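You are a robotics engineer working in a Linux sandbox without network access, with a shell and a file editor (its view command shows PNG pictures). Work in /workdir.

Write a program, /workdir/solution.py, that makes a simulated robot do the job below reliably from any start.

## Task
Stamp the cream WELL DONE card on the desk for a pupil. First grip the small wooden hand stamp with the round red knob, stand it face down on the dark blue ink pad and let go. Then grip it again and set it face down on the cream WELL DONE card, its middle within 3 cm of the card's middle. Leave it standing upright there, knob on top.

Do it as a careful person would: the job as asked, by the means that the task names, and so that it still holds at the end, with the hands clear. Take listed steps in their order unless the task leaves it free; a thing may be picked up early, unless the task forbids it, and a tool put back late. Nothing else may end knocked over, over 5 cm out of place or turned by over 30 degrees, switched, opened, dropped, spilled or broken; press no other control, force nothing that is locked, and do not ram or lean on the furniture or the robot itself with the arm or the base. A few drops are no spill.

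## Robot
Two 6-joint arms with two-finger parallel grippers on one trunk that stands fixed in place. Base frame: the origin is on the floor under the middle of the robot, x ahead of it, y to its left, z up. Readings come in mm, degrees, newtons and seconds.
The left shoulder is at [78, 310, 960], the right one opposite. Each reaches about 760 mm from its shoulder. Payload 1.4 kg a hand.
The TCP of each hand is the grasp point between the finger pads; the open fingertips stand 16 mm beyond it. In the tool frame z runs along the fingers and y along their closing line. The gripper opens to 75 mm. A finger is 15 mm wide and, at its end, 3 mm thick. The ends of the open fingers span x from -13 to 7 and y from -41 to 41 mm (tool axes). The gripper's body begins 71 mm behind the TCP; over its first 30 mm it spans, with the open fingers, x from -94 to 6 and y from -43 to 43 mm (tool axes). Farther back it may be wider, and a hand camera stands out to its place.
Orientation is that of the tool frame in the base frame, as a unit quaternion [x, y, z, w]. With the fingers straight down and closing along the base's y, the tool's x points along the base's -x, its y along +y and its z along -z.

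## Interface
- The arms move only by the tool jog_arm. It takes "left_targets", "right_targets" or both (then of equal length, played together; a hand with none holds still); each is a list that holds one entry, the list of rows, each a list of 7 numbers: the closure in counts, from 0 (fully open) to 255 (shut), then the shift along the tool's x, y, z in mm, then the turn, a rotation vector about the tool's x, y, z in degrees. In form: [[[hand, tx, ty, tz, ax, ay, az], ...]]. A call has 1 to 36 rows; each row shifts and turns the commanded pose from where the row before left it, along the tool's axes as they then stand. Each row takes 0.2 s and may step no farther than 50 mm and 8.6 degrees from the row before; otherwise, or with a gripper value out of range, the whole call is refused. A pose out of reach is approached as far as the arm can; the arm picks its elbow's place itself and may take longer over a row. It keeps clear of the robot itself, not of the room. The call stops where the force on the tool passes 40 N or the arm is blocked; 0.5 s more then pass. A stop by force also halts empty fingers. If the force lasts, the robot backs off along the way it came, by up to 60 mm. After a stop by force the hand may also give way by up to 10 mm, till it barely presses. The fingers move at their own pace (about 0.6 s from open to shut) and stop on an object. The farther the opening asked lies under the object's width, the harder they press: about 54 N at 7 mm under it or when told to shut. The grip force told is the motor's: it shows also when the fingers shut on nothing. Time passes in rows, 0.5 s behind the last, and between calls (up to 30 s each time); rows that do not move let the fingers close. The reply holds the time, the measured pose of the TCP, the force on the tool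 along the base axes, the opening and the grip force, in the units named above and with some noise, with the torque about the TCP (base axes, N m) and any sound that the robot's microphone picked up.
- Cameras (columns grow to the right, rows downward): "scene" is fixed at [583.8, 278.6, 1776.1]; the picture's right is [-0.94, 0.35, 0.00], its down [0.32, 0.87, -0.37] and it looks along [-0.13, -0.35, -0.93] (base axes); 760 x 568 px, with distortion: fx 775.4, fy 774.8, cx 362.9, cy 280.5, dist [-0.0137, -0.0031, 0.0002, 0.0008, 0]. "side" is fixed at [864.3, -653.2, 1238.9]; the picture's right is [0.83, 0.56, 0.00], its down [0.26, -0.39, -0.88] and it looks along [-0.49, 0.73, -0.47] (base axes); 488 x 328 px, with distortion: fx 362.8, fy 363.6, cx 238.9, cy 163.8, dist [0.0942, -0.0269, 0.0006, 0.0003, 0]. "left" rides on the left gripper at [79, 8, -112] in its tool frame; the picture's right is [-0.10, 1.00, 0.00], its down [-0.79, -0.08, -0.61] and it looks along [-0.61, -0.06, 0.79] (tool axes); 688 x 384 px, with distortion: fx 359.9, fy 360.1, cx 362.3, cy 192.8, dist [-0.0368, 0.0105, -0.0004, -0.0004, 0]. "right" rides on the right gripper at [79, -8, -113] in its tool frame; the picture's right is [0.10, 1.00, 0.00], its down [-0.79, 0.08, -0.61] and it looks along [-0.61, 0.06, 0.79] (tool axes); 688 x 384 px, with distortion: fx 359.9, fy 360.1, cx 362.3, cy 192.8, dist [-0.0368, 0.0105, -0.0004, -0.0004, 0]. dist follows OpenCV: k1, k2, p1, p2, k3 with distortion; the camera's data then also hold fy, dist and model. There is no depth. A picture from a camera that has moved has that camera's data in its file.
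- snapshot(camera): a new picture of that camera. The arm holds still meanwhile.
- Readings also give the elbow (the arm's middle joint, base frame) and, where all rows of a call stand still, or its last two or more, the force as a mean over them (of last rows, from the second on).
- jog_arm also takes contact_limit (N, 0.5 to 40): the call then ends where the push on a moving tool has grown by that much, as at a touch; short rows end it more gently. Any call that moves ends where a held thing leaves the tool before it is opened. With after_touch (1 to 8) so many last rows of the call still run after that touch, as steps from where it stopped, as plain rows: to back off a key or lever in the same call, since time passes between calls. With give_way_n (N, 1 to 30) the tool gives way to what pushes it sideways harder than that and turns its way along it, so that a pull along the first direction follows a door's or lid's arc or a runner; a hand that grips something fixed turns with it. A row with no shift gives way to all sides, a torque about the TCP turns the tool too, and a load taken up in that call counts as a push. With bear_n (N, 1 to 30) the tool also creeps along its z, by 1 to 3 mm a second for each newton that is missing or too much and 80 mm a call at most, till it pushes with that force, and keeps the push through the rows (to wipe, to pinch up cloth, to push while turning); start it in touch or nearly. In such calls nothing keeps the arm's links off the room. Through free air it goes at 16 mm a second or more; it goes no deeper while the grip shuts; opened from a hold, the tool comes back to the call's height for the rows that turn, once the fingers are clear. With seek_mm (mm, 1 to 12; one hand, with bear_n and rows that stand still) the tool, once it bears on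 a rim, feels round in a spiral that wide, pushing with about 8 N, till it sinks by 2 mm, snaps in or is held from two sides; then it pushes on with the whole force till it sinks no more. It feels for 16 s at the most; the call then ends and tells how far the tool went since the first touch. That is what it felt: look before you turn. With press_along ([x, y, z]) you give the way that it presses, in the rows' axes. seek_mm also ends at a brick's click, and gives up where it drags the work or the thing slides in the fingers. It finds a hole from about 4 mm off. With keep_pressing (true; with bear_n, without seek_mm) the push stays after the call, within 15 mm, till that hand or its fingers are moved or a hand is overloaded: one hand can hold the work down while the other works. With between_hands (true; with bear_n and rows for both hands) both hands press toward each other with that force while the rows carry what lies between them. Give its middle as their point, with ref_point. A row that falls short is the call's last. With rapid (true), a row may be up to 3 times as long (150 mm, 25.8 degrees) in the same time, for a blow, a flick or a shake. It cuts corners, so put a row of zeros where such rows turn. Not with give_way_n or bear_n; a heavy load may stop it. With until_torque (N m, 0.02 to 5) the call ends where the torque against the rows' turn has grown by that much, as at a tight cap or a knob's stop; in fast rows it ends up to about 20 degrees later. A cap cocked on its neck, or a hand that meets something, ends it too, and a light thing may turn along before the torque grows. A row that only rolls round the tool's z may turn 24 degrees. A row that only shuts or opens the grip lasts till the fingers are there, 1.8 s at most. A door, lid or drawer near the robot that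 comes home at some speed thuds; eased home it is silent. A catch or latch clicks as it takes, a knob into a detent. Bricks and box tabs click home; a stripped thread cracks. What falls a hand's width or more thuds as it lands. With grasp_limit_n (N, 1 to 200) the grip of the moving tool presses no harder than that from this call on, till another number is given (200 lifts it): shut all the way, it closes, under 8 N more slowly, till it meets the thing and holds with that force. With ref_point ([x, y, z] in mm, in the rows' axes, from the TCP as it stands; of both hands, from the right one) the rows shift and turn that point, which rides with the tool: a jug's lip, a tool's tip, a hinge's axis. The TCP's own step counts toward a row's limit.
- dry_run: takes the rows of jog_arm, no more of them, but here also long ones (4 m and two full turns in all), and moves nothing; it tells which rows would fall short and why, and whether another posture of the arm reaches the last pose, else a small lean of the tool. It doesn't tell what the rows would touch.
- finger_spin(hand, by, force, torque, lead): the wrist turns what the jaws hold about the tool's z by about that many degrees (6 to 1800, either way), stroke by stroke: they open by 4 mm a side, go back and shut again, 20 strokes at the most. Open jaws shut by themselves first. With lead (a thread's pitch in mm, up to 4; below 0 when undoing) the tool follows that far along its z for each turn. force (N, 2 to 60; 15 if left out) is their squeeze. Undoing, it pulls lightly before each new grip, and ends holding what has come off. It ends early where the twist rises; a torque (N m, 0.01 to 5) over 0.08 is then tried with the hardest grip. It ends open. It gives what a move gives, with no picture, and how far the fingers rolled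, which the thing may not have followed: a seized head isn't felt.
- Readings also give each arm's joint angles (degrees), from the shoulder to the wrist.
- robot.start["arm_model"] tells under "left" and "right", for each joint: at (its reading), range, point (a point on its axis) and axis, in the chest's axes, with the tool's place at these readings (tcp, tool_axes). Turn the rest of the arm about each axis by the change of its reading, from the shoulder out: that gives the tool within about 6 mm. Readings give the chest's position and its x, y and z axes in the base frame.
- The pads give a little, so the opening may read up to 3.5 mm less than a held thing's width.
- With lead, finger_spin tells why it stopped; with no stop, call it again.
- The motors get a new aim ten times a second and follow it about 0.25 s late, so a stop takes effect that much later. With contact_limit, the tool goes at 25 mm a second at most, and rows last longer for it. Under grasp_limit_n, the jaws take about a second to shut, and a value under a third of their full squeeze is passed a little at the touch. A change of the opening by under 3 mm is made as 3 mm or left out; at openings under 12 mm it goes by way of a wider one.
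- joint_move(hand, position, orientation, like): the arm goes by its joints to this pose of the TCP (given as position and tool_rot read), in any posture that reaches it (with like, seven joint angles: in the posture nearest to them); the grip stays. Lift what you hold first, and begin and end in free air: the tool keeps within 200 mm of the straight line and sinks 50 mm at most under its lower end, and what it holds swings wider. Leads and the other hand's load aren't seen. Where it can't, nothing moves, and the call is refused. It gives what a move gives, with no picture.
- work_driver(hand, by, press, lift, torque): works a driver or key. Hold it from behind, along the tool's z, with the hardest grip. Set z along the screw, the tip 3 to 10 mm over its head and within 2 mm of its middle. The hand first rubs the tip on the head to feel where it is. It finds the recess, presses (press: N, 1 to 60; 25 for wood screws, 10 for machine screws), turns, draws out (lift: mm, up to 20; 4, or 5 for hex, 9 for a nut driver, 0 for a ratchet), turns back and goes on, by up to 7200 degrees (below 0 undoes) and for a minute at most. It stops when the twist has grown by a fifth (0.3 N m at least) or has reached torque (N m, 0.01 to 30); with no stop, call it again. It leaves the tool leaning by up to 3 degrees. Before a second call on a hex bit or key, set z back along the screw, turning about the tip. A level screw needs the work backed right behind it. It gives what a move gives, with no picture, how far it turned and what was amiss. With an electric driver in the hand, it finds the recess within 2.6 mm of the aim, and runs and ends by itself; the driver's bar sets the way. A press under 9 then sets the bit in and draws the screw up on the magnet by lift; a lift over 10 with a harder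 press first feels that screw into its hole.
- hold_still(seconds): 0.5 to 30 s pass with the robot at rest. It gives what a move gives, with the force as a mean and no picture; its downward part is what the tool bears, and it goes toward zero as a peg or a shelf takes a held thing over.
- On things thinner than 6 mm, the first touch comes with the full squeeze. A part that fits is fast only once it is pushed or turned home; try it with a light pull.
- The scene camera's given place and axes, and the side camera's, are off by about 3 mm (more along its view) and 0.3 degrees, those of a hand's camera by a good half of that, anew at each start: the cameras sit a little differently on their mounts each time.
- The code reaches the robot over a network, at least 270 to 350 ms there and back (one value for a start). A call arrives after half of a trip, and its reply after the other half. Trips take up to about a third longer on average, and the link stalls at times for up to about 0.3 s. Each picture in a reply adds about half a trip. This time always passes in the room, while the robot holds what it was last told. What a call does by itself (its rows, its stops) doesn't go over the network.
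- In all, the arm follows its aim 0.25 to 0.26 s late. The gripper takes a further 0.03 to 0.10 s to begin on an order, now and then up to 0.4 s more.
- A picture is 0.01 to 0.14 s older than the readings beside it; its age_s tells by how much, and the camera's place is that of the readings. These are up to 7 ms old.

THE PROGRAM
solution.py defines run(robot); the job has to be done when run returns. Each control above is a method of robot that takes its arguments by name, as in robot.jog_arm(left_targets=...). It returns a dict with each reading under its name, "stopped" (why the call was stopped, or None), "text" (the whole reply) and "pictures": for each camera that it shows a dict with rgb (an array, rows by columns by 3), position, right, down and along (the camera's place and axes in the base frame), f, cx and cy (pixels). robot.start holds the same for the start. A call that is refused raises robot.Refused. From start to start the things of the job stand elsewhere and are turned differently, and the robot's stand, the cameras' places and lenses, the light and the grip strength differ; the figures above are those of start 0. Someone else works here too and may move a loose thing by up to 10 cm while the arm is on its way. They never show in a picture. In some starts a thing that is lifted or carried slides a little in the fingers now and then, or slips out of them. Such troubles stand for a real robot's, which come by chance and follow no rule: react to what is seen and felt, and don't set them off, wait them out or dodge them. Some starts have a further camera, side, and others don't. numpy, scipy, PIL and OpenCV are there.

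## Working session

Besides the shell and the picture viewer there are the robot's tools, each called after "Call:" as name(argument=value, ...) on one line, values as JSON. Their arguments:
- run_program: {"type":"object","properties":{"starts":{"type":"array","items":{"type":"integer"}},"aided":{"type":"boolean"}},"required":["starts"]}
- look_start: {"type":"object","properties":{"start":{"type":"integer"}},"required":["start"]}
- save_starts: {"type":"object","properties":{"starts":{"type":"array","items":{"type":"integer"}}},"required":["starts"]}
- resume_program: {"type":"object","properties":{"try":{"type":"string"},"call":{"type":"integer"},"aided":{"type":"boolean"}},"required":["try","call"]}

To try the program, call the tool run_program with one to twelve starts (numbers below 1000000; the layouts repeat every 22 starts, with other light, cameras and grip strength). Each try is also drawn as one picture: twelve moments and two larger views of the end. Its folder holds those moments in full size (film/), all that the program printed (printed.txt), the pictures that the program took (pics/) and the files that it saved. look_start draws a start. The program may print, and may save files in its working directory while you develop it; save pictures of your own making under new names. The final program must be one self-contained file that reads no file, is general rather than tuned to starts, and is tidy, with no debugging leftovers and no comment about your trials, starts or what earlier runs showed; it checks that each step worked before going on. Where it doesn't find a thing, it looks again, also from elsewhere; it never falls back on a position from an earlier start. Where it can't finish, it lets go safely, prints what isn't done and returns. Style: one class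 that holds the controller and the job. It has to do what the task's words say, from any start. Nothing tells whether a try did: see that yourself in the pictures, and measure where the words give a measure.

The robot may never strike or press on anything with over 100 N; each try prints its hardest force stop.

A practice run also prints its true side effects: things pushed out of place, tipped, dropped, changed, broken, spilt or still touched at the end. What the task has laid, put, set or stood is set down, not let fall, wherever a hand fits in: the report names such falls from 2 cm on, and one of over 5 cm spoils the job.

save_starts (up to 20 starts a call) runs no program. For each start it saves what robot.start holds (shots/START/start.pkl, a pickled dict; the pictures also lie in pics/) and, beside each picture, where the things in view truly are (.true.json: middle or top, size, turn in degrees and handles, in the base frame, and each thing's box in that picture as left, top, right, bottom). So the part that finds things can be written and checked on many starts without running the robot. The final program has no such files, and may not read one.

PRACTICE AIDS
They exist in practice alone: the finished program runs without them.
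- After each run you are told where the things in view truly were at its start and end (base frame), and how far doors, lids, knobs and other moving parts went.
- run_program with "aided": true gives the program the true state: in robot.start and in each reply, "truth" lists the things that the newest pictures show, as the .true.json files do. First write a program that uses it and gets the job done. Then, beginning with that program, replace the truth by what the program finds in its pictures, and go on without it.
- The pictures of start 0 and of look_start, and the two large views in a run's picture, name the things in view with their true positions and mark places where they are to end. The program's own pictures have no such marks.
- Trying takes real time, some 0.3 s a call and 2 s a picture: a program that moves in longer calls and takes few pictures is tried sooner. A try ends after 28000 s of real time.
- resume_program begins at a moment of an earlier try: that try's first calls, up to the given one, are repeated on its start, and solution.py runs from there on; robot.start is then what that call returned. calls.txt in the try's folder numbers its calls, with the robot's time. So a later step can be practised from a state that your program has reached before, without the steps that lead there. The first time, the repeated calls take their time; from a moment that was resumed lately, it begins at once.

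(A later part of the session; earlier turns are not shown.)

Call:
run_program(starts=[1,2,3,4,5,8], aided=true)

```text
start 1: the program ran to its end; ended at 92 s after 58 calls; force stops 0; side effects: none; picture: runs/006_start1/film.png
truly, at the start (base frame, mm): marking stamp middle [563.0, 144.0, 782.0], turned -4.0 degrees; ink pad middle [514.0, -134.0, 756.0], turned 21.0 degrees; award card middle [498.0, -2.0, 751.0], turned -83.0 degrees; specimen slide middle [365.0, 490.0, 751.0], turned -87.0 degrees; specimen slide middle [415.0, 490.0, 751.0], turned -86.0 degrees; specimen slide middle [465.0, 490.0, 751.0], turned -87.0 degrees; recipe card in a pouch middle [380.0, 660.0, 751.0], turned -90.0 degrees; rechargeable battery middle [485.0, 340.0, 757.0], turned -2.0 degrees; rechargeable battery middle [485.0, 308.0, 757.0], turned -5.0 degrees; rechargeable battery middle [485.0, 276.0, 757.0], turned -3.0 degrees; recipe card in a pouch middle [485.0, 660.0, 751.0], turned -90.0 degrees; microscope lamp switch middle [580.0, 435.0, 784.0], turned to 0.0 degrees (shut 0.0, open 24.0); rock drawer middle [499.0, -130.0, 645.0], slid to 0.0 (shut 0.0, open 336.0); rechargeable battery middle [485.0, 244.0, 757.0], turned -2.0 degrees; teaching clock middle [485.0, -430.0, 857.0], turned -90.0 degrees; microscope stage middle [639.0, 480.0, 824.0], slid to -0.0 (shut 0.0, open 10.0)
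truly, at the end (base frame, mm): marking stamp middle [505.0, 0.0, 783.0], turned -16.0 degrees; ink pad middle [515.0, -135.0, 756.0], turned 21.0 degrees; award card middle [503.0, 1.0, 751.0], turned -83.0 degrees; teaching clock minute hand middle [466.0, -430.0, 899.0], turned to -0.0 degrees (shut 0.0, open 360.0); teaching clock hour hand middle [472.0, -430.0, 887.0], turned to 0.0 degrees (shut 0.0, open 360.0); teaching clock middle [485.0, -430.0, 857.0], turned -90.0 degrees; specimen slide middle [365.0, 490.0, 751.0], turned -87.0 degrees; rechargeable battery middle [485.0, 340.0, 757.0], turned -2.0 degrees; rechargeable battery middle [485.0, 308.0, 757.0], turned -5.0 degrees; rechargeable battery middle [485.0, 276.0, 757.0], turned -3.0 degrees; specimen slide middle [415.0, 490.0, 751.0], turned -86.0 degrees; rechargeable battery middle [485.0, 244.0, 757.0], turned -2.0 degrees; specimen slide middle [465.0, 490.0, 751.0], turned -87.0 degrees; microscope lamp switch middle [580.0, 435.0, 784.0], turned to 0.0 degrees (shut 0.0, open 24.0); recipe card in a pouch middle [380.0, 660.0, 751.0], turned -90.0 degrees; microscope stage middle [639.0, 480.0, 824.0], slid to -0.0 (shut 0.0, open 10.0)
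truly, parts that move: microscope lamp switch turns from 0 (shut) to 24 (open) degrees: 0 at the start, 0 to 0 on the way, 0 at the end; rock drawer slides from 0 (shut) to 336 (open) mm: 0 at the start, 0 to 0 on the way, 0 at the end; microscope stage slides from 0 (shut) to 10 (open) mm: -0 at the start, -0 to -0 on the way, -0 at the end; flash card drawer slides from 0 (shut) to 336 (open) mm: 0 at the start, 0 to 0 on the way, 0 at the end; first charger spring contact slides from 0 (shut) to 5 (open) mm: -0 at the start, -0 to -0 on the way, -0 at the end; second charger spring contact slides from 0 (shut) to 5 (open) mm: -0 at the start, -0 to -0 on the way, -0 at the end; globe ball turns from 0 (shut) to 360 (open) degrees: 0 at the start, 0 to 0 on the way, 0 at the end; teaching clock minute hand turns from 0 (shut) to 360 (open) degrees: -0 at the start, -0 to -0 on the way, -0 at the end
None

start 2: the program ran to its end; ended at 91 s after 59 calls; force stops 0; side effects: none; picture: runs/006_start2/film.png
truly, at the start (base frame, mm): marking stamp middle [601.0, 35.0, 782.0], turned 172.0 degrees; ink pad middle [560.0, -161.0, 756.0], turned -178.0 degrees; award card middle [570.0, -65.0, 751.0], turned -90.0 degrees; specimen slide middle [415.0, 440.0, 751.0], turned -87.0 degrees; specimen slide middle [465.0, 440.0, 751.0], turned -86.0 degrees; recipe card in a pouch middle [430.0, 610.0, 751.0], turned -90.0 degrees; specimen slide middle [515.0, 440.0, 751.0], turned -87.0 degrees; rechargeable battery middle [535.0, 290.0, 757.0], turned -2.0 degrees; recipe card in a pouch middle [535.0, 610.0, 751.0], turned -90.0 degrees; rechargeable battery middle [535.0, 258.0, 757.0], turned -5.0 degrees; rechargeable battery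 middle [535.0, 226.0, 757.0], turned -3.0 degrees; teaching clock minute hand middle [516.0, -480.0, 899.0], turned to -0.0 degrees (shut 0.0, open 360.0); microscope lamp switch middle [630.0, 385.0, 784.0], turned to 0.0 degrees (shut 0.0, open 24.0); teaching clock hour hand middle [522.0, -480.0, 887.0], turned to 0.0 degrees (shut 0.0, open 360.0); rechargeable battery middle [535.0, 194.0, 757.0], turned -2.0 degrees; microscope stage middle [689.0, 430.0, 824.0], slid to -0.0 (shut 0.0, open 10.0)
truly, at the end (base frame, mm): marking stamp middle [569.0, -68.0, 783.0], turned 164.0 degrees; ink pad middle [561.0, -161.0, 756.0], turned -178.0 degrees; award card middle [571.0, -64.0, 751.0], turned -90.0 degrees; specimen slide middle [415.0, 440.0, 751.0], turned -87.0 degrees; specimen slide middle [465.0, 440.0, 751.0], turned -86.0 degrees; teaching clock middle [535.0, -480.0, 857.0], turned -90.0 degrees; rechargeable battery middle [535.0, 290.0, 757.0], turned -2.0 degrees; specimen slide middle [515.0, 440.0, 751.0], turned -87.0 degrees; rechargeable battery middle [535.0, 258.0, 757.0], turned -5.0 degrees; rechargeable battery middle [535.0, 226.0, 757.0], turned -3.0 degrees; rechargeable battery middle [535.0, 194.0, 757.0], turned -2.0 degrees; recipe card in a pouch middle [430.0, 610.0, 751.0], turned -90.0 degrees; microscope lamp switch middle [630.0, 385.0, 784.0], turned to 0.0 degrees (shut 0.0, open 24.0); first charger spring contact middle [659.0, 253.0, 772.0], slid to -0.0 (shut 0.0, open 5.0); recipe card in a pouch middle [535.0, 610.0, 751.0], turned -90.0 degrees; microscope stage middle [689.0, 430.0, 824.0], slid to -0.0 (shut 0.0, open 10.0)
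truly, parts that move: teaching clock minute hand turns from 0 (shut) to 360 (open) degrees: -0 at the start, -0 to -0 on the way, -0 at the end; microscope lamp switch turns from 0 (shut) to 24 (open) degrees: 0 at the start, 0 to 0 on the way, 0 at the end; teaching clock hour hand turns from 0 (shut) to 360 (open) degrees: 0 at the start, 0 to 0 on the way, 0 at the end; microscope stage slides from 0 (shut) to 10 (open) mm: -0 at the start, -0 to -0 on the way, -0 at the end; first charger spring contact slides from 0 (shut) to 5 (open) mm: -0 at the start, -0 to -0 on the way, -0 at the end; rock drawer slides from 0 (shut) to 336 (open) mm: 0 at the start, 0 to 0 on the way, 0 at the end; second charger spring contact slides from 0 (shut) to 5 (open) mm: -0 at the start, -0 to -0 on the way, -0 at the end
None

start 3: the program ran to its end; ended at 33 s after 26 calls; force stops 0; side effects: none; picture: runs/006_start3/film.png
truly, at the start (base frame, mm): marking stamp middle [683.0, 35.0, 782.0], turned 59.0 degrees; ink pad middle [657.0, -83.0, 756.0], turned -163.0 degrees; award card middle [489.0, -178.0, 751.0], turned -176.0 degrees; specimen slide middle [415.0, 440.0, 751.0], turned -87.0 degrees; specimen slide middle [465.0, 440.0, 751.0], turned -86.0 degrees; teaching clock minute hand middle [516.0, -480.0, 899.0], turned to -0.0 degrees (shut 0.0, open 360.0); teaching clock hour hand middle [522.0, -480.0, 887.0], turned to 0.0 degrees (shut 0.0, open 360.0); recipe card in a pouch middle [430.0, 610.0, 751.0], turned -90.0 degrees; specimen slide middle [515.0, 440.0, 751.0], turned -87.0 degrees; teaching clock middle [535.0, -480.0, 857.0], turned -90.0 degrees; rechargeable battery middle [535.0, 290.0, 757.0], turned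 -2.0 degrees; rock drawer middle [549.0, -180.0, 645.0], slid to 0.0 (shut 0.0, open 336.0); recipe card in a pouch middle [535.0, 610.0, 751.0], turned -90.0 degrees; rechargeable battery middle [535.0, 258.0, 757.0], turned -5.0 degrees; rechargeable battery middle [535.0, 226.0, 757.0], turned -3.0 degrees; microscope lamp switch middle [630.0, 385.0, 784.0], turned to 0.0 degrees (shut 0.0, open 24.0)
truly, at the end (base frame, mm): marking stamp middle [683.0, 35.0, 782.0], turned 59.0 degrees; ink pad middle [657.0, -83.0, 756.0], turned -163.0 degrees; award card middle [489.0, -178.0, 751.0], turned -176.0 degrees; teaching clock minute hand middle [516.0, -480.0, 899.0], turned to -0.0 degrees (shut 0.0, open 360.0); specimen slide middle [415.0, 440.0, 751.0], turned -87.0 degrees; teaching clock hour hand middle [522.0, -480.0, 887.0], turned to 0.0 degrees (shut 0.0, open 360.0); specimen slide middle [465.0, 440.0, 751.0], turned -86.0 degrees; teaching clock middle [535.0, -480.0, 857.0], turned -90.0 degrees; rechargeable battery middle [535.0, 290.0, 757.0], turned -2.0 degrees; specimen slide middle [515.0, 440.0, 751.0], turned -87.0 degrees; rechargeable battery middle [535.0, 258.0, 757.0], turned -5.0 degrees; rechargeable battery middle [535.0, 226.0, 757.0], turned -3.0 degrees; rechargeable battery middle [535.0, 194.0, 757.0], turned -2.0 degrees; recipe card in a pouch middle [430.0, 610.0, 751.0], turned -90.0 degrees; microscope lamp switch middle [630.0, 385.0, 784.0], turned to 0.0 degrees (shut 0.0, open 24.0); first charger spring contact middle [659.0, 253.0, 772.0], slid to -0.0 (shut 0.0, open 5.0)
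truly, parts that move: teaching clock minute hand turns from 0 (shut) to 360 (open) degrees: -0 at the start, -0 to -0 on the way, -0 at the end; teaching clock hour hand turns from 0 (shut) to 360 (open) degrees: 0 at the start, 0 to 0 on the way, 0 at the end; rock drawer slides from 0 (shut) to 336 (open) mm: 0 at the start, 0 to 0 on the way, 0 at the end; microscope lamp switch turns from 0 (shut) to 24 (open) degrees: 0 at the start, 0 to 0 on the way, 0 at the end; first charger spring contact slides from 0 (shut) to 5 (open) mm: -0 at the start, -0 to -0 on the way, -0 at the end
too many tries

start 4: the program ran to its end; ended at 88 s after 55 calls; force stops 0; side effects: none; picture: runs/006_start4/film.png
truly, at the start (base frame, mm): marking stamp middle [549.0, 77.0, 782.0], turned 7.0 degrees; ink pad middle [557.0, -208.0, 756.0], turned -33.0 degrees; award card middle [432.0, -23.0, 751.0], turned -27.0 degrees; specimen slide middle [415.0, 490.0, 751.0], turned -87.0 degrees; specimen slide middle [465.0, 490.0, 751.0], turned -86.0 degrees; specimen slide middle [515.0, 490.0, 751.0], turned -87.0 degrees; recipe card in a pouch middle [430.0, 660.0, 751.0], turned -90.0 degrees; rechargeable battery middle [535.0, 340.0, 757.0], turned -2.0 degrees; rechargeable battery middle [535.0, 308.0, 757.0], turned -5.0 degrees; teaching clock minute hand middle [516.0, -430.0, 899.0], turned to -0.0 degrees (shut 0.0, open 360.0); rechargeable battery middle [535.0, 276.0, 757.0], turned -3.0 degrees; teaching clock hour hand middle [522.0, -430.0, 887.0], turned to 0.0 degrees (shut 0.0, open 360.0); rechargeable battery middle [535.0, 244.0, 757.0], turned -2.0 degrees; teaching clock middle [535.0, -430.0, 857.0], turned -90.0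 degrees; microscope lamp switch middle [630.0, 435.0, 784.0], turned to 0.0 degrees (shut 0.0, open 24.0); recipe card in a pouch middle [535.0, 660.0, 751.0], turned -90.0 degrees
truly, at the end (base frame, mm): marking stamp middle [432.0, -24.0, 783.0], turned 6.0 degrees; ink pad middle [558.0, -208.0, 756.0], turned -33.0 degrees; award card middle [434.0, -22.0, 751.0], turned -27.0 degrees; teaching clock minute hand middle [516.0, -430.0, 899.0], turned to -0.0 degrees (shut 0.0, open 360.0); teaching clock hour hand middle [522.0, -430.0, 887.0], turned to 0.0 degrees (shut 0.0, open 360.0); teaching clock middle [535.0, -430.0, 857.0], turned -90.0 degrees; specimen slide middle [415.0, 490.0, 751.0], turned -87.0 degrees; specimen slide middle [465.0, 490.0, 751.0], turned -86.0 degrees; rechargeable battery middle [535.0, 340.0, 757.0], turned -2.0 degrees; rechargeable battery middle [535.0, 308.0, 757.0], turned -5.0 degrees; rechargeable battery middle [535.0, 276.0, 757.0], turned -3.0 degrees; rechargeable battery middle [535.0, 244.0, 757.0], turned -2.0 degrees; specimen slide middle [515.0, 490.0, 751.0], turned -87.0 degrees; recipe card in a pouch middle [430.0, 660.0, 751.0], turned -90.0 degrees; first charger spring contact middle [659.0, 303.0, 772.0], slid to -0.0 (shut 0.0, open 5.0); second charger spring contact middle [659.0, 257.0, 772.0], slid to -0.0 (shut 0.0, open 5.0)
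truly, parts that move: teaching clock minute hand turns from 0 (shut) to 360 (open) degrees: -0 at the start, -0 to -0 on the way, -0 at the end; teaching clock hour hand turns from 0 (shut) to 360 (open) degrees: 0 at the start, 0 to 0 on the way, 0 at the end; microscope lamp switch turns from 0 (shut) to 24 (open) degrees: 0 at the start, 0 to 0 on the way, 0 at the end; first charger spring contact slides from 0 (shut) to 5 (open) mm: -0 at the start, -0 to -0 on the way, -0 at the end; rock drawer slides from 0 (shut) to 336 (open) mm: 0 at the start, 0 to 0 on the way, 0 at the end; second charger spring contact slides from 0 (shut) to 5 (open) mm: -0 at the start, -0 to -0 on the way, -0 at the end; globe ball turns from 0 (shut) to 360 (open) degrees: 0 at the start, 0 to 0 on the way, 0 at the end
None

start 5: the program ran to its end; ended at 183 s after 111 calls; force stops 0; side effects: none; picture: runs/006_start5/film.png
truly, at the start (base frame, mm): marking stamp middle [658.0, 73.0, 782.0], turned -143.0 degrees; ink pad middle [646.0, -172.0, 756.0], turned 27.0 degrees; award card middle [474.0, 38.0, 751.0], turned -115.0 degrees; rechargeable battery middle [535.0, 244.0, 757.0], turned -2.0 degrees; rechargeable battery middle [535.0, 276.0, 757.0], turned -3.0 degrees; rechargeable battery middle [535.0, 308.0, 757.0], turned -5.0 degrees; rechargeable battery middle [535.0, 340.0, 757.0], turned -2.0 degrees; teaching clock minute hand middle [516.0, -430.0, 899.0], turned to -0.0 degrees (shut 0.0, open 360.0); teaching clock hour hand middle [522.0, -430.0, 887.0], turned to 0.0 degrees (shut 0.0, open 360.0); rock drawer middle [549.0, -130.0, 645.0], slid to 0.0 (shut 0.0, open 336.0); teaching clock middle [535.0, -430.0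, 857.0], turned -90.0 degrees; specimen slide middle [415.0, 490.0, 751.0], turned -87.0 degrees; second charger spring contact middle [659.0, 257.0, 772.0], slid to -0.0 (shut 0.0, open 5.0); specimen slide middle [465.0, 490.0, 751.0], turned -86.0 degrees; first charger spring contact middle [659.0, 303.0, 772.0], slid to -0.0 (shut 0.0, open 5.0); specimen slide middle [515.0, 490.0, 751.0], turned -87.0 degrees
truly, at the end (base frame, mm): marking stamp middle [476.0, 45.0, 783.0], turned -140.0 degrees; ink pad middle [646.0, -172.0, 756.0], turned 26.0 degrees; award card middle [479.0, 42.0, 751.0], turned -115.0 degrees; teaching clock minute hand middle [516.0, -430.0, 899.0], turned to -0.0 degrees (shut 0.0, open 360.0); teaching clock hour hand middle [522.0, -430.0, 887.0], turned to 0.0 degrees (shut 0.0, open 360.0); teaching clock middle [535.0, -430.0, 857.0], turned -90.0 degrees; specimen slide middle [415.0, 490.0, 751.0], turned -87.0 degrees; specimen slide middle [465.0, 490.0, 751.0], turned -86.0 degrees; rechargeable battery middle [535.0, 340.0, 757.0], turned -2.0 degrees; rechargeable battery middle [535.0, 308.0, 757.0], turned -5.0 degrees; rechargeable battery middle [535.0, 276.0, 757.0], turned -3.0 degrees; rechargeable battery middle [535.0, 244.0, 757.0], turned -2.0 degrees; specimen slide middle [515.0, 490.0, 751.0], turned -87.0 degrees; microscope lamp switch middle [630.0, 435.0, 784.0], turned to 0.0 degrees (shut 0.0, open 24.0); recipe card in a pouch middle [430.0, 660.0, 751.0], turned -90.0 degrees; first charger spring contact middle [659.0, 303.0, 772.0], slid to -0.0 (shut 0.0, open 5.0)
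truly, parts that move: teaching clock minute hand turns from 0 (shut) to 360 (open) degrees: -0 at the start, -0 to -0 on the way, -0 at the end; teaching clock hour hand turns from 0 (shut) to 360 (open) degrees: 0 at the start, 0 to 0 on the way, 0 at the end; rock drawer slides from 0 (shut) to 336 (open) mm: 0 at the start, 0 to 0 on the way, 0 at the end; second charger spring contact slides from 0 (shut) to 5 (open) mm: -0 at the start, -0 to -0 on the way, -0 at the end; first charger spring contact slides from 0 (shut) to 5 (open) mm: -0 at the start, -0 to -0 on the way, -0 at the end; microscope lamp switch turns from 0 (shut) to 24 (open) degrees: 0 at the start, 0 to 0 on the way, 0 at the end; globe ball turns from 0 (shut) to 360 (open) degrees: 0 at the start, 0 to 0 on the way, 0 at the end
None

start 8: the program ran to its end; ended at 133 s after 81 calls; force stops 0; side effects: none; picture: runs/006_start8/film.png
truly, at the start (base frame, mm): marking stamp middle [584.0, 214.0, 782.0], turned -122.0 degrees; ink pad middle [600.0, -190.0, 756.0], turned 123.0 degrees; award card middle [623.0, 10.0, 751.0], turned 18.0 degrees; specimen slide middle [415.0, 540.0, 751.0], turned -87.0 degrees; specimen slide middle [465.0, 540.0, 751.0], turned -86.0 degrees; teaching clock minute hand middle [516.0, -380.0, 899.0], turned to -0.0 degrees (shut 0.0, open 360.0); teaching clock hour hand middle [522.0, -380.0, 887.0], turned to 0.0 degrees (shut 0.0, open 360.0); specimen slide middle [515.0, 540.0, 751.0], turned -87.0 degrees; teaching clock middle [535.0, -380.0, 857.0], turned -90.0 degrees; rechargeable battery middle [535.0, 390.0, 757.0], turned -2.0 degrees; recipe card in a pouch middle [430.0, 710.0, 751.0], turned -90.0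 degrees; rechargeable battery middle [535.0, 358.0, 757.0], turned -5.0 degrees; rechargeable battery middle [535.0, 326.0, 757.0], turned -3.0 degrees; rechargeable battery middle [535.0, 294.0, 757.0], turned -2.0 degrees; rock drawer middle [549.0, -80.0, 645.0], slid to 0.0 (shut 0.0, open 336.0); microscope lamp switch middle [630.0, 485.0, 784.0], turned to 0.0 degrees (shut 0.0, open 24.0)
truly, at the end (base frame, mm): marking stamp middle [629.0, 8.0, 783.0], turned -152.0 degrees; ink pad middle [600.0, -190.0, 756.0], turned 123.0 degrees; award card middle [627.0, 12.0, 751.0], turned 18.0 degrees; teaching clock minute hand middle [516.0, -380.0, 899.0], turned to -0.0 degrees (shut 0.0, open 360.0); teaching clock hour hand middle [522.0, -380.0, 887.0], turned to 0.0 degrees (shut 0.0, open 360.0); teaching clock middle [535.0, -380.0, 857.0], turned -90.0 degrees; rechargeable battery middle [535.0, 326.0, 757.0], turned -3.0 degrees; rechargeable battery middle [535.0, 358.0, 757.0], turned -5.0 degrees; specimen slide middle [415.0, 540.0, 751.0], turned -87.0 degrees; rechargeable battery middle [535.0, 294.0, 757.0], turned -2.0 degrees; rechargeable battery middle [535.0, 390.0, 757.0], turned -2.0 degrees; first charger spring contact middle [659.0, 353.0, 772.0], slid to -0.0 (shut 0.0, open 5.0); second charger spring contact middle [659.0, 307.0, 772.0], slid to -0.0 (shut 0.0, open 5.0)
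truly, parts that move: teaching clock minute hand turns from 0 (shut) to 360 (open) degrees: -0 at the start, -0 to -0 on the way, -0 at the end; teaching clock hour hand turns from 0 (shut) to 360 (open) degrees: 0 at the start, 0 to 0 on the way, 0 at the end; rock drawer slides from 0 (shut) to 336 (open) mm: 0 at the start, 0 to 0 on the way, 0 at the end; microscope lamp switch turns from 0 (shut) to 24 (open) degrees: 0 at the start, 0 to 0 on the way, 0 at the end; first charger spring contact slides from 0 (shut) to 5 (open) mm: -0 at the start, -0 to -0 on the way, -0 at the end; second charger spring contact slides from 0 (shut) to 5 (open) mm: -0 at the start, -0 to -0 on the way, -0 at the end; microscope stage slides from 0 (shut) to 10 (open) mm: -0 at the start, -0 to -0 on the way, -0 at the end; globe ball turns from 0 (shut) to 360 (open) degrees: 0 at the start, 0 to 0 on the way, 0 at the end
None
```

```bash
cd /workdir && cat dev/part1.py
```

```text
"""Ink the hand stamp on the pad, then stand it on the WELL DONE card.

Lengths are in mm and angles in degrees, in the base frame unless said otherwise. The fixed
cameras find the things; the hand camera leads the fingers to the stamp's knob.
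"""
from collections import namedtuple
from types import SimpleNamespace

import cv2
import numpy as np
from scipy.ndimage import map_coordinates
from scipy.optimize import least_squares
from scipy.spatial.transform import Rotation

UP = np.array([0.0, 0.0, 1.0])

# The things.
DESK_Z = 750.0
WORK_MIDDLE, WORK_HALF = np.array([550.0, 0.0]), np.array([330.0, 480.0])
PAD_SIZE, CARD_SIZE = (85.0, 60.0, 12.0), (130.0, 90.0, 2.0)
TITLE_AT = 31.0  # from the card's middle to its line of print
KNOB_Z, KNOB_R, BLOCK_Z, BLOCK_R = 51.4, 12.6, 14.6, 20.0
HANDLE = np.array([(7.4, BLOCK_Z), (6.5, 35.0), (12.05, 49.0), (KNOB_R, KNOB_Z), (11.75, 54.1),
                   (4.7, 64.0)])  # radius and height above the stamp's face

Stamp = namedtuple("Stamp", "knob axis")  # the axis runs from the face to the knob
Slab = namedtuple("Slab", "top yaw size")  # the pad or the card; top is the middle of its top


# ---------------------------------------------------------------- geometry

def unit(vector):
    return vector / np.linalg.norm(vector, axis=-1, keepdims=True)


def level(yaw):
    """The level direction with this heading."""
    return np.array([np.cos(np.radians(yaw)), np.sin(np.radians(yaw)), 0.0])


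def heading(vector):
    return np.degrees(np.arctan2(vector[1], vector[0]))


def angle_between(a, b):
    return np.degrees(np.arccos(np.clip(a @ b, -1, 1)))


def face_of(stamp):
    return stamp.knob - KNOB_Z * stamp.axis


def inset(slab, point):
    """How far the point lies inside the slab's outline; negative outside."""
    offset = point - slab.top
    return min(slab.size[0] / 2 - abs(offset @ level(slab.yaw)),
               slab.size[1] / 2 - abs(offset @ level(slab.yaw + 90)))


# ---------------------------------------------------------------- cameras

def project(picture, points):
    """Pixels of points in space; far outside the picture for those behind the camera."""
    offset = points - picture["position"]
    depth = np.maximum(offset @ picture["along"], 1.0)
    x = np.clip(offset @ picture["right"] / depth, -1.5, 1.5)
    y = np.clip(offset @ picture["down"] / depth, -1.5, 1.5)
    k1, k2, p1, p2, k3 = picture.get("dist", np.zeros(5))
    r2 = x * x + y * y
    gain = 1 + r2 * (k1 + r2 * (k2 + r2 * k3))
    u = x * gain + 2 * p1 * x * y + p2 * (r2 + 2 * x * x)
    v = y * gain + 2 * p2 * x * y + p1 * (r2 + 2 * y * y)
    return np.stack([picture["f"] * u + picture["cx"],
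                     picture.get("fy", picture["f"]) * v + picture["cy"]], axis=-1)


def rays(picture, pixels):
    """Lines of sight through pixels."""
    matrix = np.array([[picture["f"], 0, picture["cx"]],
                       [0, picture.get("fy", picture["f"]), picture["cy"]], [0, 0, 1]], float)
    plane = cv2.undistortPoints(np.array(pixels, float).reshape(-1, 1, 2), matrix,
                                np.array(picture.get("dist", np.zeros(5)), float))[:, 0]
    return unit(plane[:, :1] * picture["right"] + plane[:, 1:] * picture["down"] + picture["along"])


def at_height(picture, pixels, z):
    """Where the lines of sight through pixels meet the level z."""
    lines = rays(picture, pixels)
    fall = np.minimum(lines[:, 2:], -1e-3)
    return picture["position"] + lines * (z - picture["position"][2]) / fall


def colours(picture, points):
    """Red, green and blue of a grid of points in space; NaN outside the picture."""
    pixels = project(picture, points).astype(np.float32)
    rgb = cv2.remap(picture["rgb"].astype(np.float32), pixels[..., 0], pixels[..., 1],
                    cv2.INTER_LINEAR, borderValue=(np.nan,) * 3)
    return np.moveaxis(rgb, -1, 0)


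def grid(middle, half, step, yaw=0.0):
    """A level grid of points; its first index runs along the heading yaw."""
    u, v = (np.arange(-h, h + step / 2, step) for h in half)
    return middle + u[:, None, None] * level(yaw) + v[None, :, None] * level(yaw + 90)


def is_red(r, g, b):
    return (r - g - 1.5 * (g - b) > 0.06 * r + 1) & (r - g > 0.3 * r) & (r > 1.4 * b) & (r > 20)


def is_blue(r, g, b):
    return (b > 1.25 * r + 3) & (b > 1.45 * g + 3)


def is_wood(r, g, b, least=0.38):
    tint = r - b
    return (tint > least * r) & (r - g > 0.25 * tint) & (r - g < 0.6 * tint) & (r > 55)


# ---------------------------------------------------------------- finding the pad and the card

def rectangles(shade, points, size, contrast):
    """Rectangles of this size that are lighter in shade than what is round them, best first.

    Yields the share of the outline that shows, the middle and the heading.
    """
    step = np.linalg.norm(points[1, 0] - points[0, 0])
    slope = np.nan_to_num(np.gradient(cv2.GaussianBlur(shade, (0, 0), 2.5 / step), step))
    rim = int(np.hypot(size[0], size[1]) / 2 / step) + 2
    slope = np.pad(slope * 7 / contrast, ((0, 0), (rim, rim), (rim, rim))).astype(np.float32)
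    rows, columns = shade.shape
    along = np.linspace(-0.42, 0.42, 8)
    best, best_yaw = np.zeros(shade.shape, np.float32), np.zeros(shade.shape)
    for yaw in range(0, 180, 4):
        votes = np.zeros_like(best)
        for side in range(4):
            out, edge = level(yaw + 90 * side)[:2], level(yaw + 90 * side + 90)[:2]
            rise = np.tanh(np.maximum(-float(out[0]) * slope[0] - float(out[1]) * slope[1], 0))
            spots = out * size[side % 2] / 2 + along[:, None] * edge * size[1 - side % 2]
            for i, j in np.rint(spots / step).astype(int) + rim:
                votes += rise[i:i + rows, j:j + columns]
        best_yaw[votes > best] = yaw
        best = np.maximum(best, votes)
    for _ in range(8):
        peak = np.unravel_index(best.argmax(), best.shape)
        yield best[peak] / (4 * len(along)), points[peak], best_yaw[peak]
        best[np.linalg.norm(points - points[peak], axis=-1) < 25] = 0


def find_pad(picture, middle=WORK_MIDDLE, half=WORK_HALF):
    """The dark blue pad, or None."""
    points = grid(np.append(middle, DESK_Z + PAD_SIZE[2] / 2), half, 2.0)
    blue = is_blue(*colours(picture, points)).astype(np.float32)
    for outline, centre, yaw in rectangles(blue, points, PAD_SIZE, 0.6):
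        filled = is_blue(*colours(picture, grid(centre, (39, 27), 3.0, yaw))).mean()
        DBG.append(('pad', outline, filled))
        if outline > 0.5 and filled > 0.3:
            return Slab(centre + UP * PAD_SIZE[2] / 2, yaw, PAD_SIZE)
    return None


def find_card(picture, middle=WORK_MIDDLE, half=WORK_HALF):
    """The cream card with a bold line of print across its short way, or None."""
    points = grid(np.append(middle, DESK_Z + CARD_SIZE[2]), half, 2.0)
    shade = np.log(colours(picture, points)[2] + 12)
    for outline, centre, yaw in rectangles(shade, points, CARD_SIZE, 0.3):
        r, g, b = np.nan_to_num(colours(picture, grid(centre, (60, 38), 2.0, yaw)))
        paper = np.percentile(g, 70)
        cream = ((r - b > 0.03 * r) & (r - b < 0.42 * r) & (g > 0.45 * paper)).mean()
        ink = 1 - (g + 1) / (cv2.morphologyEx(g, cv2.MORPH_CLOSE, np.ones((9, 1))) + 1)
        across = np.percentile(cv2.blur(ink, (5, 4)), 35, axis=1)
        way = abs(np.linspace(-60, 60, len(across)))
        title = across[abs(way - TITLE_AT) < 5].max() - np.median(across[way < 20])
        DBG.append(('card', outline, cream, title, centre[:2]))
        if outline > 0.55 and cream > 0.5 and title > 0.06:
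            return Slab(centre, yaw, CARD_SIZE)
    return None


# ---------------------------------------------------------------- finding the stamp

def handle_distances(step):
    """Signed distance to the handle's surface, tabled over radius and height."""
    corners = np.vstack([(-5, HANDLE[0, 1]), HANDLE, (-5, HANDLE[-1, 1])])
    radius, height = np.mgrid[0:50:step, 0:100:step]
    offset = np.stack([radius, height], axis=-1)[:, :, None] - corners[:-1]
    sides = np.diff(corners, axis=0)
    share = np.clip((offset * sides).sum(-1) / (sides * sides).sum(-1), 0, 1)
    distance = np.linalg.norm(offset - share[..., None] * sides, axis=-1).min(-1)
    inside = radius < np.interp(height, HANDLE[:, 1], HANDLE[:, 0], left=-1, right=-1)
    return np.where(inside, -distance, distance)


TABLE_STEP = 0.4
HANDLE_TABLE = handle_distances(TABLE_STEP)


def misses(eye, lines, stamp):
    """By how much each line of sight misses the handle: zero for those along its outline."""
    middle = stamp.knob - 12 * stamp.axis - eye
    reach = (lines @ middle)[:, None] + np.arange(-28.0, 28.0)
    points = eye - face_of(stamp) + lines[:, None] * reach[..., None]
    height = points @ stamp.axis
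    radius = np.sqrt(np.maximum((points ** 2).sum(-1) - height ** 2, 0))
    cells = np.array([radius, height]) / TABLE_STEP
    return map_coordinates(HANDLE_TABLE, cells, order=1, mode="nearest").min(axis=1)


def rings(stamp, profile):
    """Points on circles round the stamp's axis, one circle for each radius and height."""
    first = unit(np.cross(stamp.axis, np.eye(3)[abs(stamp.axis).argmin()]))
    turn = np.linspace(0, 2 * np.pi, 24, endpoint=False)[:, None]
    circle = np.cos(turn) * first + np.sin(turn) * np.cross(stamp.axis, first)
    return np.array([face_of(stamp) + h * stamp.axis + r * circle for r, h in profile])


def red_mask(picture, shaded=False):
    """What is as red as the handle, at twice the picture's size; shaded, it is nearly black."""
    rgb = cv2.resize(picture["rgb"].astype(np.float32), None, fx=2, fy=2)
    r, g, b = np.moveaxis(cv2.GaussianBlur(rgb, (0, 0), 0.8), -1, 0)
    mask = is_red(r, g, b)
    if shaded:
        mask = mask & (g < 0.3 * r + 0.004 * r * r) | (np.maximum(g, b) < 0.22 * r + 1.2)
    disc = cv2.getStructuringElement(cv2.MORPH_ELLIPSE, (5, 5))
    mask = cv2.morphologyEx(mask.astype(np.uint8), cv2.MORPH_OPEN, disc)
    mask = cv2.morphologyEx(mask, cv2.MORPH_CLOSE, disc)
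    return cv2.dilate(mask, np.ones((3, 3), np.uint8))  # takes in the blurred rim


def handle_mask(picture, stamp):
    """What the handle would cover, at twice the picture's size."""
    mask = np.zeros(2 * np.array(picture["rgb"].shape[:2]), np.uint8)
    pixels = np.rint(2 * project(picture, rings(stamp, HANDLE)) + 0.5).astype(np.int32)
    for lower, upper in zip(pixels, pixels[1:]):
        cv2.fillConvexPoly(mask, cv2.convexHull(np.vstack([lower, upper])), 1)
    return mask


def fit_handle(picture, outline, build, guess, spread):
    """Fit the stamp build(values) to points on the outline of a red mask.

    spread tells how far each value may be expected to lie from its guess.
    """
    lines = rays(picture, (outline[::max(1, len(outline) // 150)] - 0.5) / 2)
    guess, spread = np.array(guess, float), np.array(spread, float)

    def errors(change, slack):
        miss = misses(picture["position"], lines, build(guess + change * spread)) / slack
        return np.append(0.6 * miss / np.sqrt(1 + miss ** 2), change)

    change = np.zeros(len(guess))
    for slack in (3.0, 1.0):
        change = least_squares(errors, change, args=(slack,), max_nfev=25, ftol=1e-4).x
    return build(guess + change * spread)


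def overlap(a, b):
    return np.count_nonzero(a & b) / max(np.count_nonzero(a | b), 1)


def resting(values, floor):
    """The stamp with its knob over x, y, on the level floor, upright or tipped (x and y, rad)."""
    tip = np.append(values[2:], 0) if len(values) > 2 else np.zeros(3)
    axis = Rotation.from_rotvec(np.cross(UP, tip)).apply(UP)
    height = max(KNOB_Z * axis[2] + BLOCK_R * np.hypot(*axis[:2]), KNOB_R)
    return Stamp(np.append(values[:2], floor + height), axis)


def find_stamp(picture, pad):
    """The stamp, standing or lying: a red patch of the handle's shape on a wooden block."""
    red = red_mask(picture)
    wood = is_wood(*np.moveaxis(picture["rgb"].astype(np.float32), -1, 0), 0.2)
    best, best_score = None, 0.68
    for contour in cv2.findContours(red, cv2.RETR_LIST, cv2.CHAIN_APPROX_NONE)[0]:
        outline = contour[:, 0]
        spot = at_height(picture, outline.mean(axis=0) / 2, DESK_Z + 40)[0]
        scale = (spot - picture["position"]) @ picture["along"] / picture["f"] / 2
        if (not 300 < cv2.contourArea(contour) * scale ** 2 < 1500
                or np.any(abs(spot[:2] - WORK_MIDDLE) > WORK_HALF)):
            continue
        patch = cv2.drawContours(np.zeros_like(red), [contour], 0, 1, -1)
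        around = cv2.dilate(patch[::2, ::2], np.ones((7, 7), np.uint8)) > patch[::2, ::2]
        r, g, _ = np.median(picture["rgb"][patch[::2, ::2] > 0], axis=0)
        if wood[around].mean() < 0.2 or g > 0.53 * r or r < 40:
            continue
        floor = pad.top[2] if pad and inset(pad, spot) > 0 else DESK_Z
        flat = at_height(picture, outline / 2, floor + KNOB_R)[:, :2]
        length = np.linalg.eigh(np.cov(flat.T))[1][:, 1]
        guesses = [spot[:2]] + [np.append(flat.mean(axis=0) + 12 * way, 1.5 * way)
                                for way in (length, -length)]
        for guess in guesses:
            stamp = fit_handle(picture, outline, lambda values: resting(values, floor), guess,
                               (30, 30, 1, 1)[:len(guess)])
            r, g, b = colours(picture, rings(stamp, [(11, BLOCK_Z), (14, BLOCK_Z)]))
            wooden = is_wood(r, g, b, 0.2).sum() / max((~is_red(r, g, b)).sum(), 1)
            score = overlap(handle_mask(picture, stamp), patch) - 0.04 * (len(guess) - 2)
            DBG.append(('stamp', score, wooden, len(guess), stamp.knob.round(), angle_between(stamp.axis, UP)))
            if wooden > 0.45 and stamp.axis[2] > -0.5 and score > best_score:
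                best, best_score = stamp, score
    return best


def sight_stamp(picture, expected, leeway, depth_spread=15.0, tilt_spread=0.1):
    """The stamp in a close view, within about leeway of where it is expected, or None."""
    red, model = red_mask(picture, shaded=True), handle_mask(picture, expected)
    depth = (expected.knob - picture["position"]) @ picture["along"]
    if depth < 50 or not model.any():
        return None
    per_mm = 2 * picture["f"] / depth
    halo = np.ones((2 * int(4 * per_mm) + 1,) * 2, np.uint8)
    pattern = 2.0 * model - cv2.dilate(model, halo)
    x, y, width, height = cv2.boundingRect(cv2.dilate(model, halo))
    reach = int(leeway * per_mm)
    window = np.pad(red, reach)[y:y + height + 2 * reach, x:x + width + 2 * reach]
    match = cv2.matchTemplate(window.astype(np.float32),
                              pattern[y:y + height, x:x + width].astype(np.float32), cv2.TM_CCORR)
    across, down = (np.array(cv2.minMaxLoc(match)[3]) - reach) / per_mm
    stamp = Stamp(expected.knob + across * picture["right"] + down * picture["down"], expected.axis)

    def build(values, rough=stamp):
        line = unit(rough.knob - picture["position"])
        shift = values[:3] @ np.array([picture["right"], picture["down"], line])
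        tilt = values[3:] @ np.linalg.svd(rough.axis[None])[2][1:]
        return Stamp(rough.knob + shift, unit(rough.axis + tilt))

    edge = red - cv2.erode(red, np.ones((3, 3), np.uint8))
    for _ in range(2):
        outline = np.argwhere(edge & cv2.dilate(handle_mask(picture, stamp), halo))[:, ::-1]
        if len(outline) < 40:
            return None
        stamp = fit_handle(picture, outline, build, np.zeros(5),
                           (15, 15, depth_spread, tilt_spread, tilt_spread))
    model = handle_mask(picture, stamp)
    DBG.append(('sight', overlap(model, red & cv2.dilate(model, halo))))
    return stamp if overlap(model, red & cv2.dilate(model, halo)) > 0.65 else None
```

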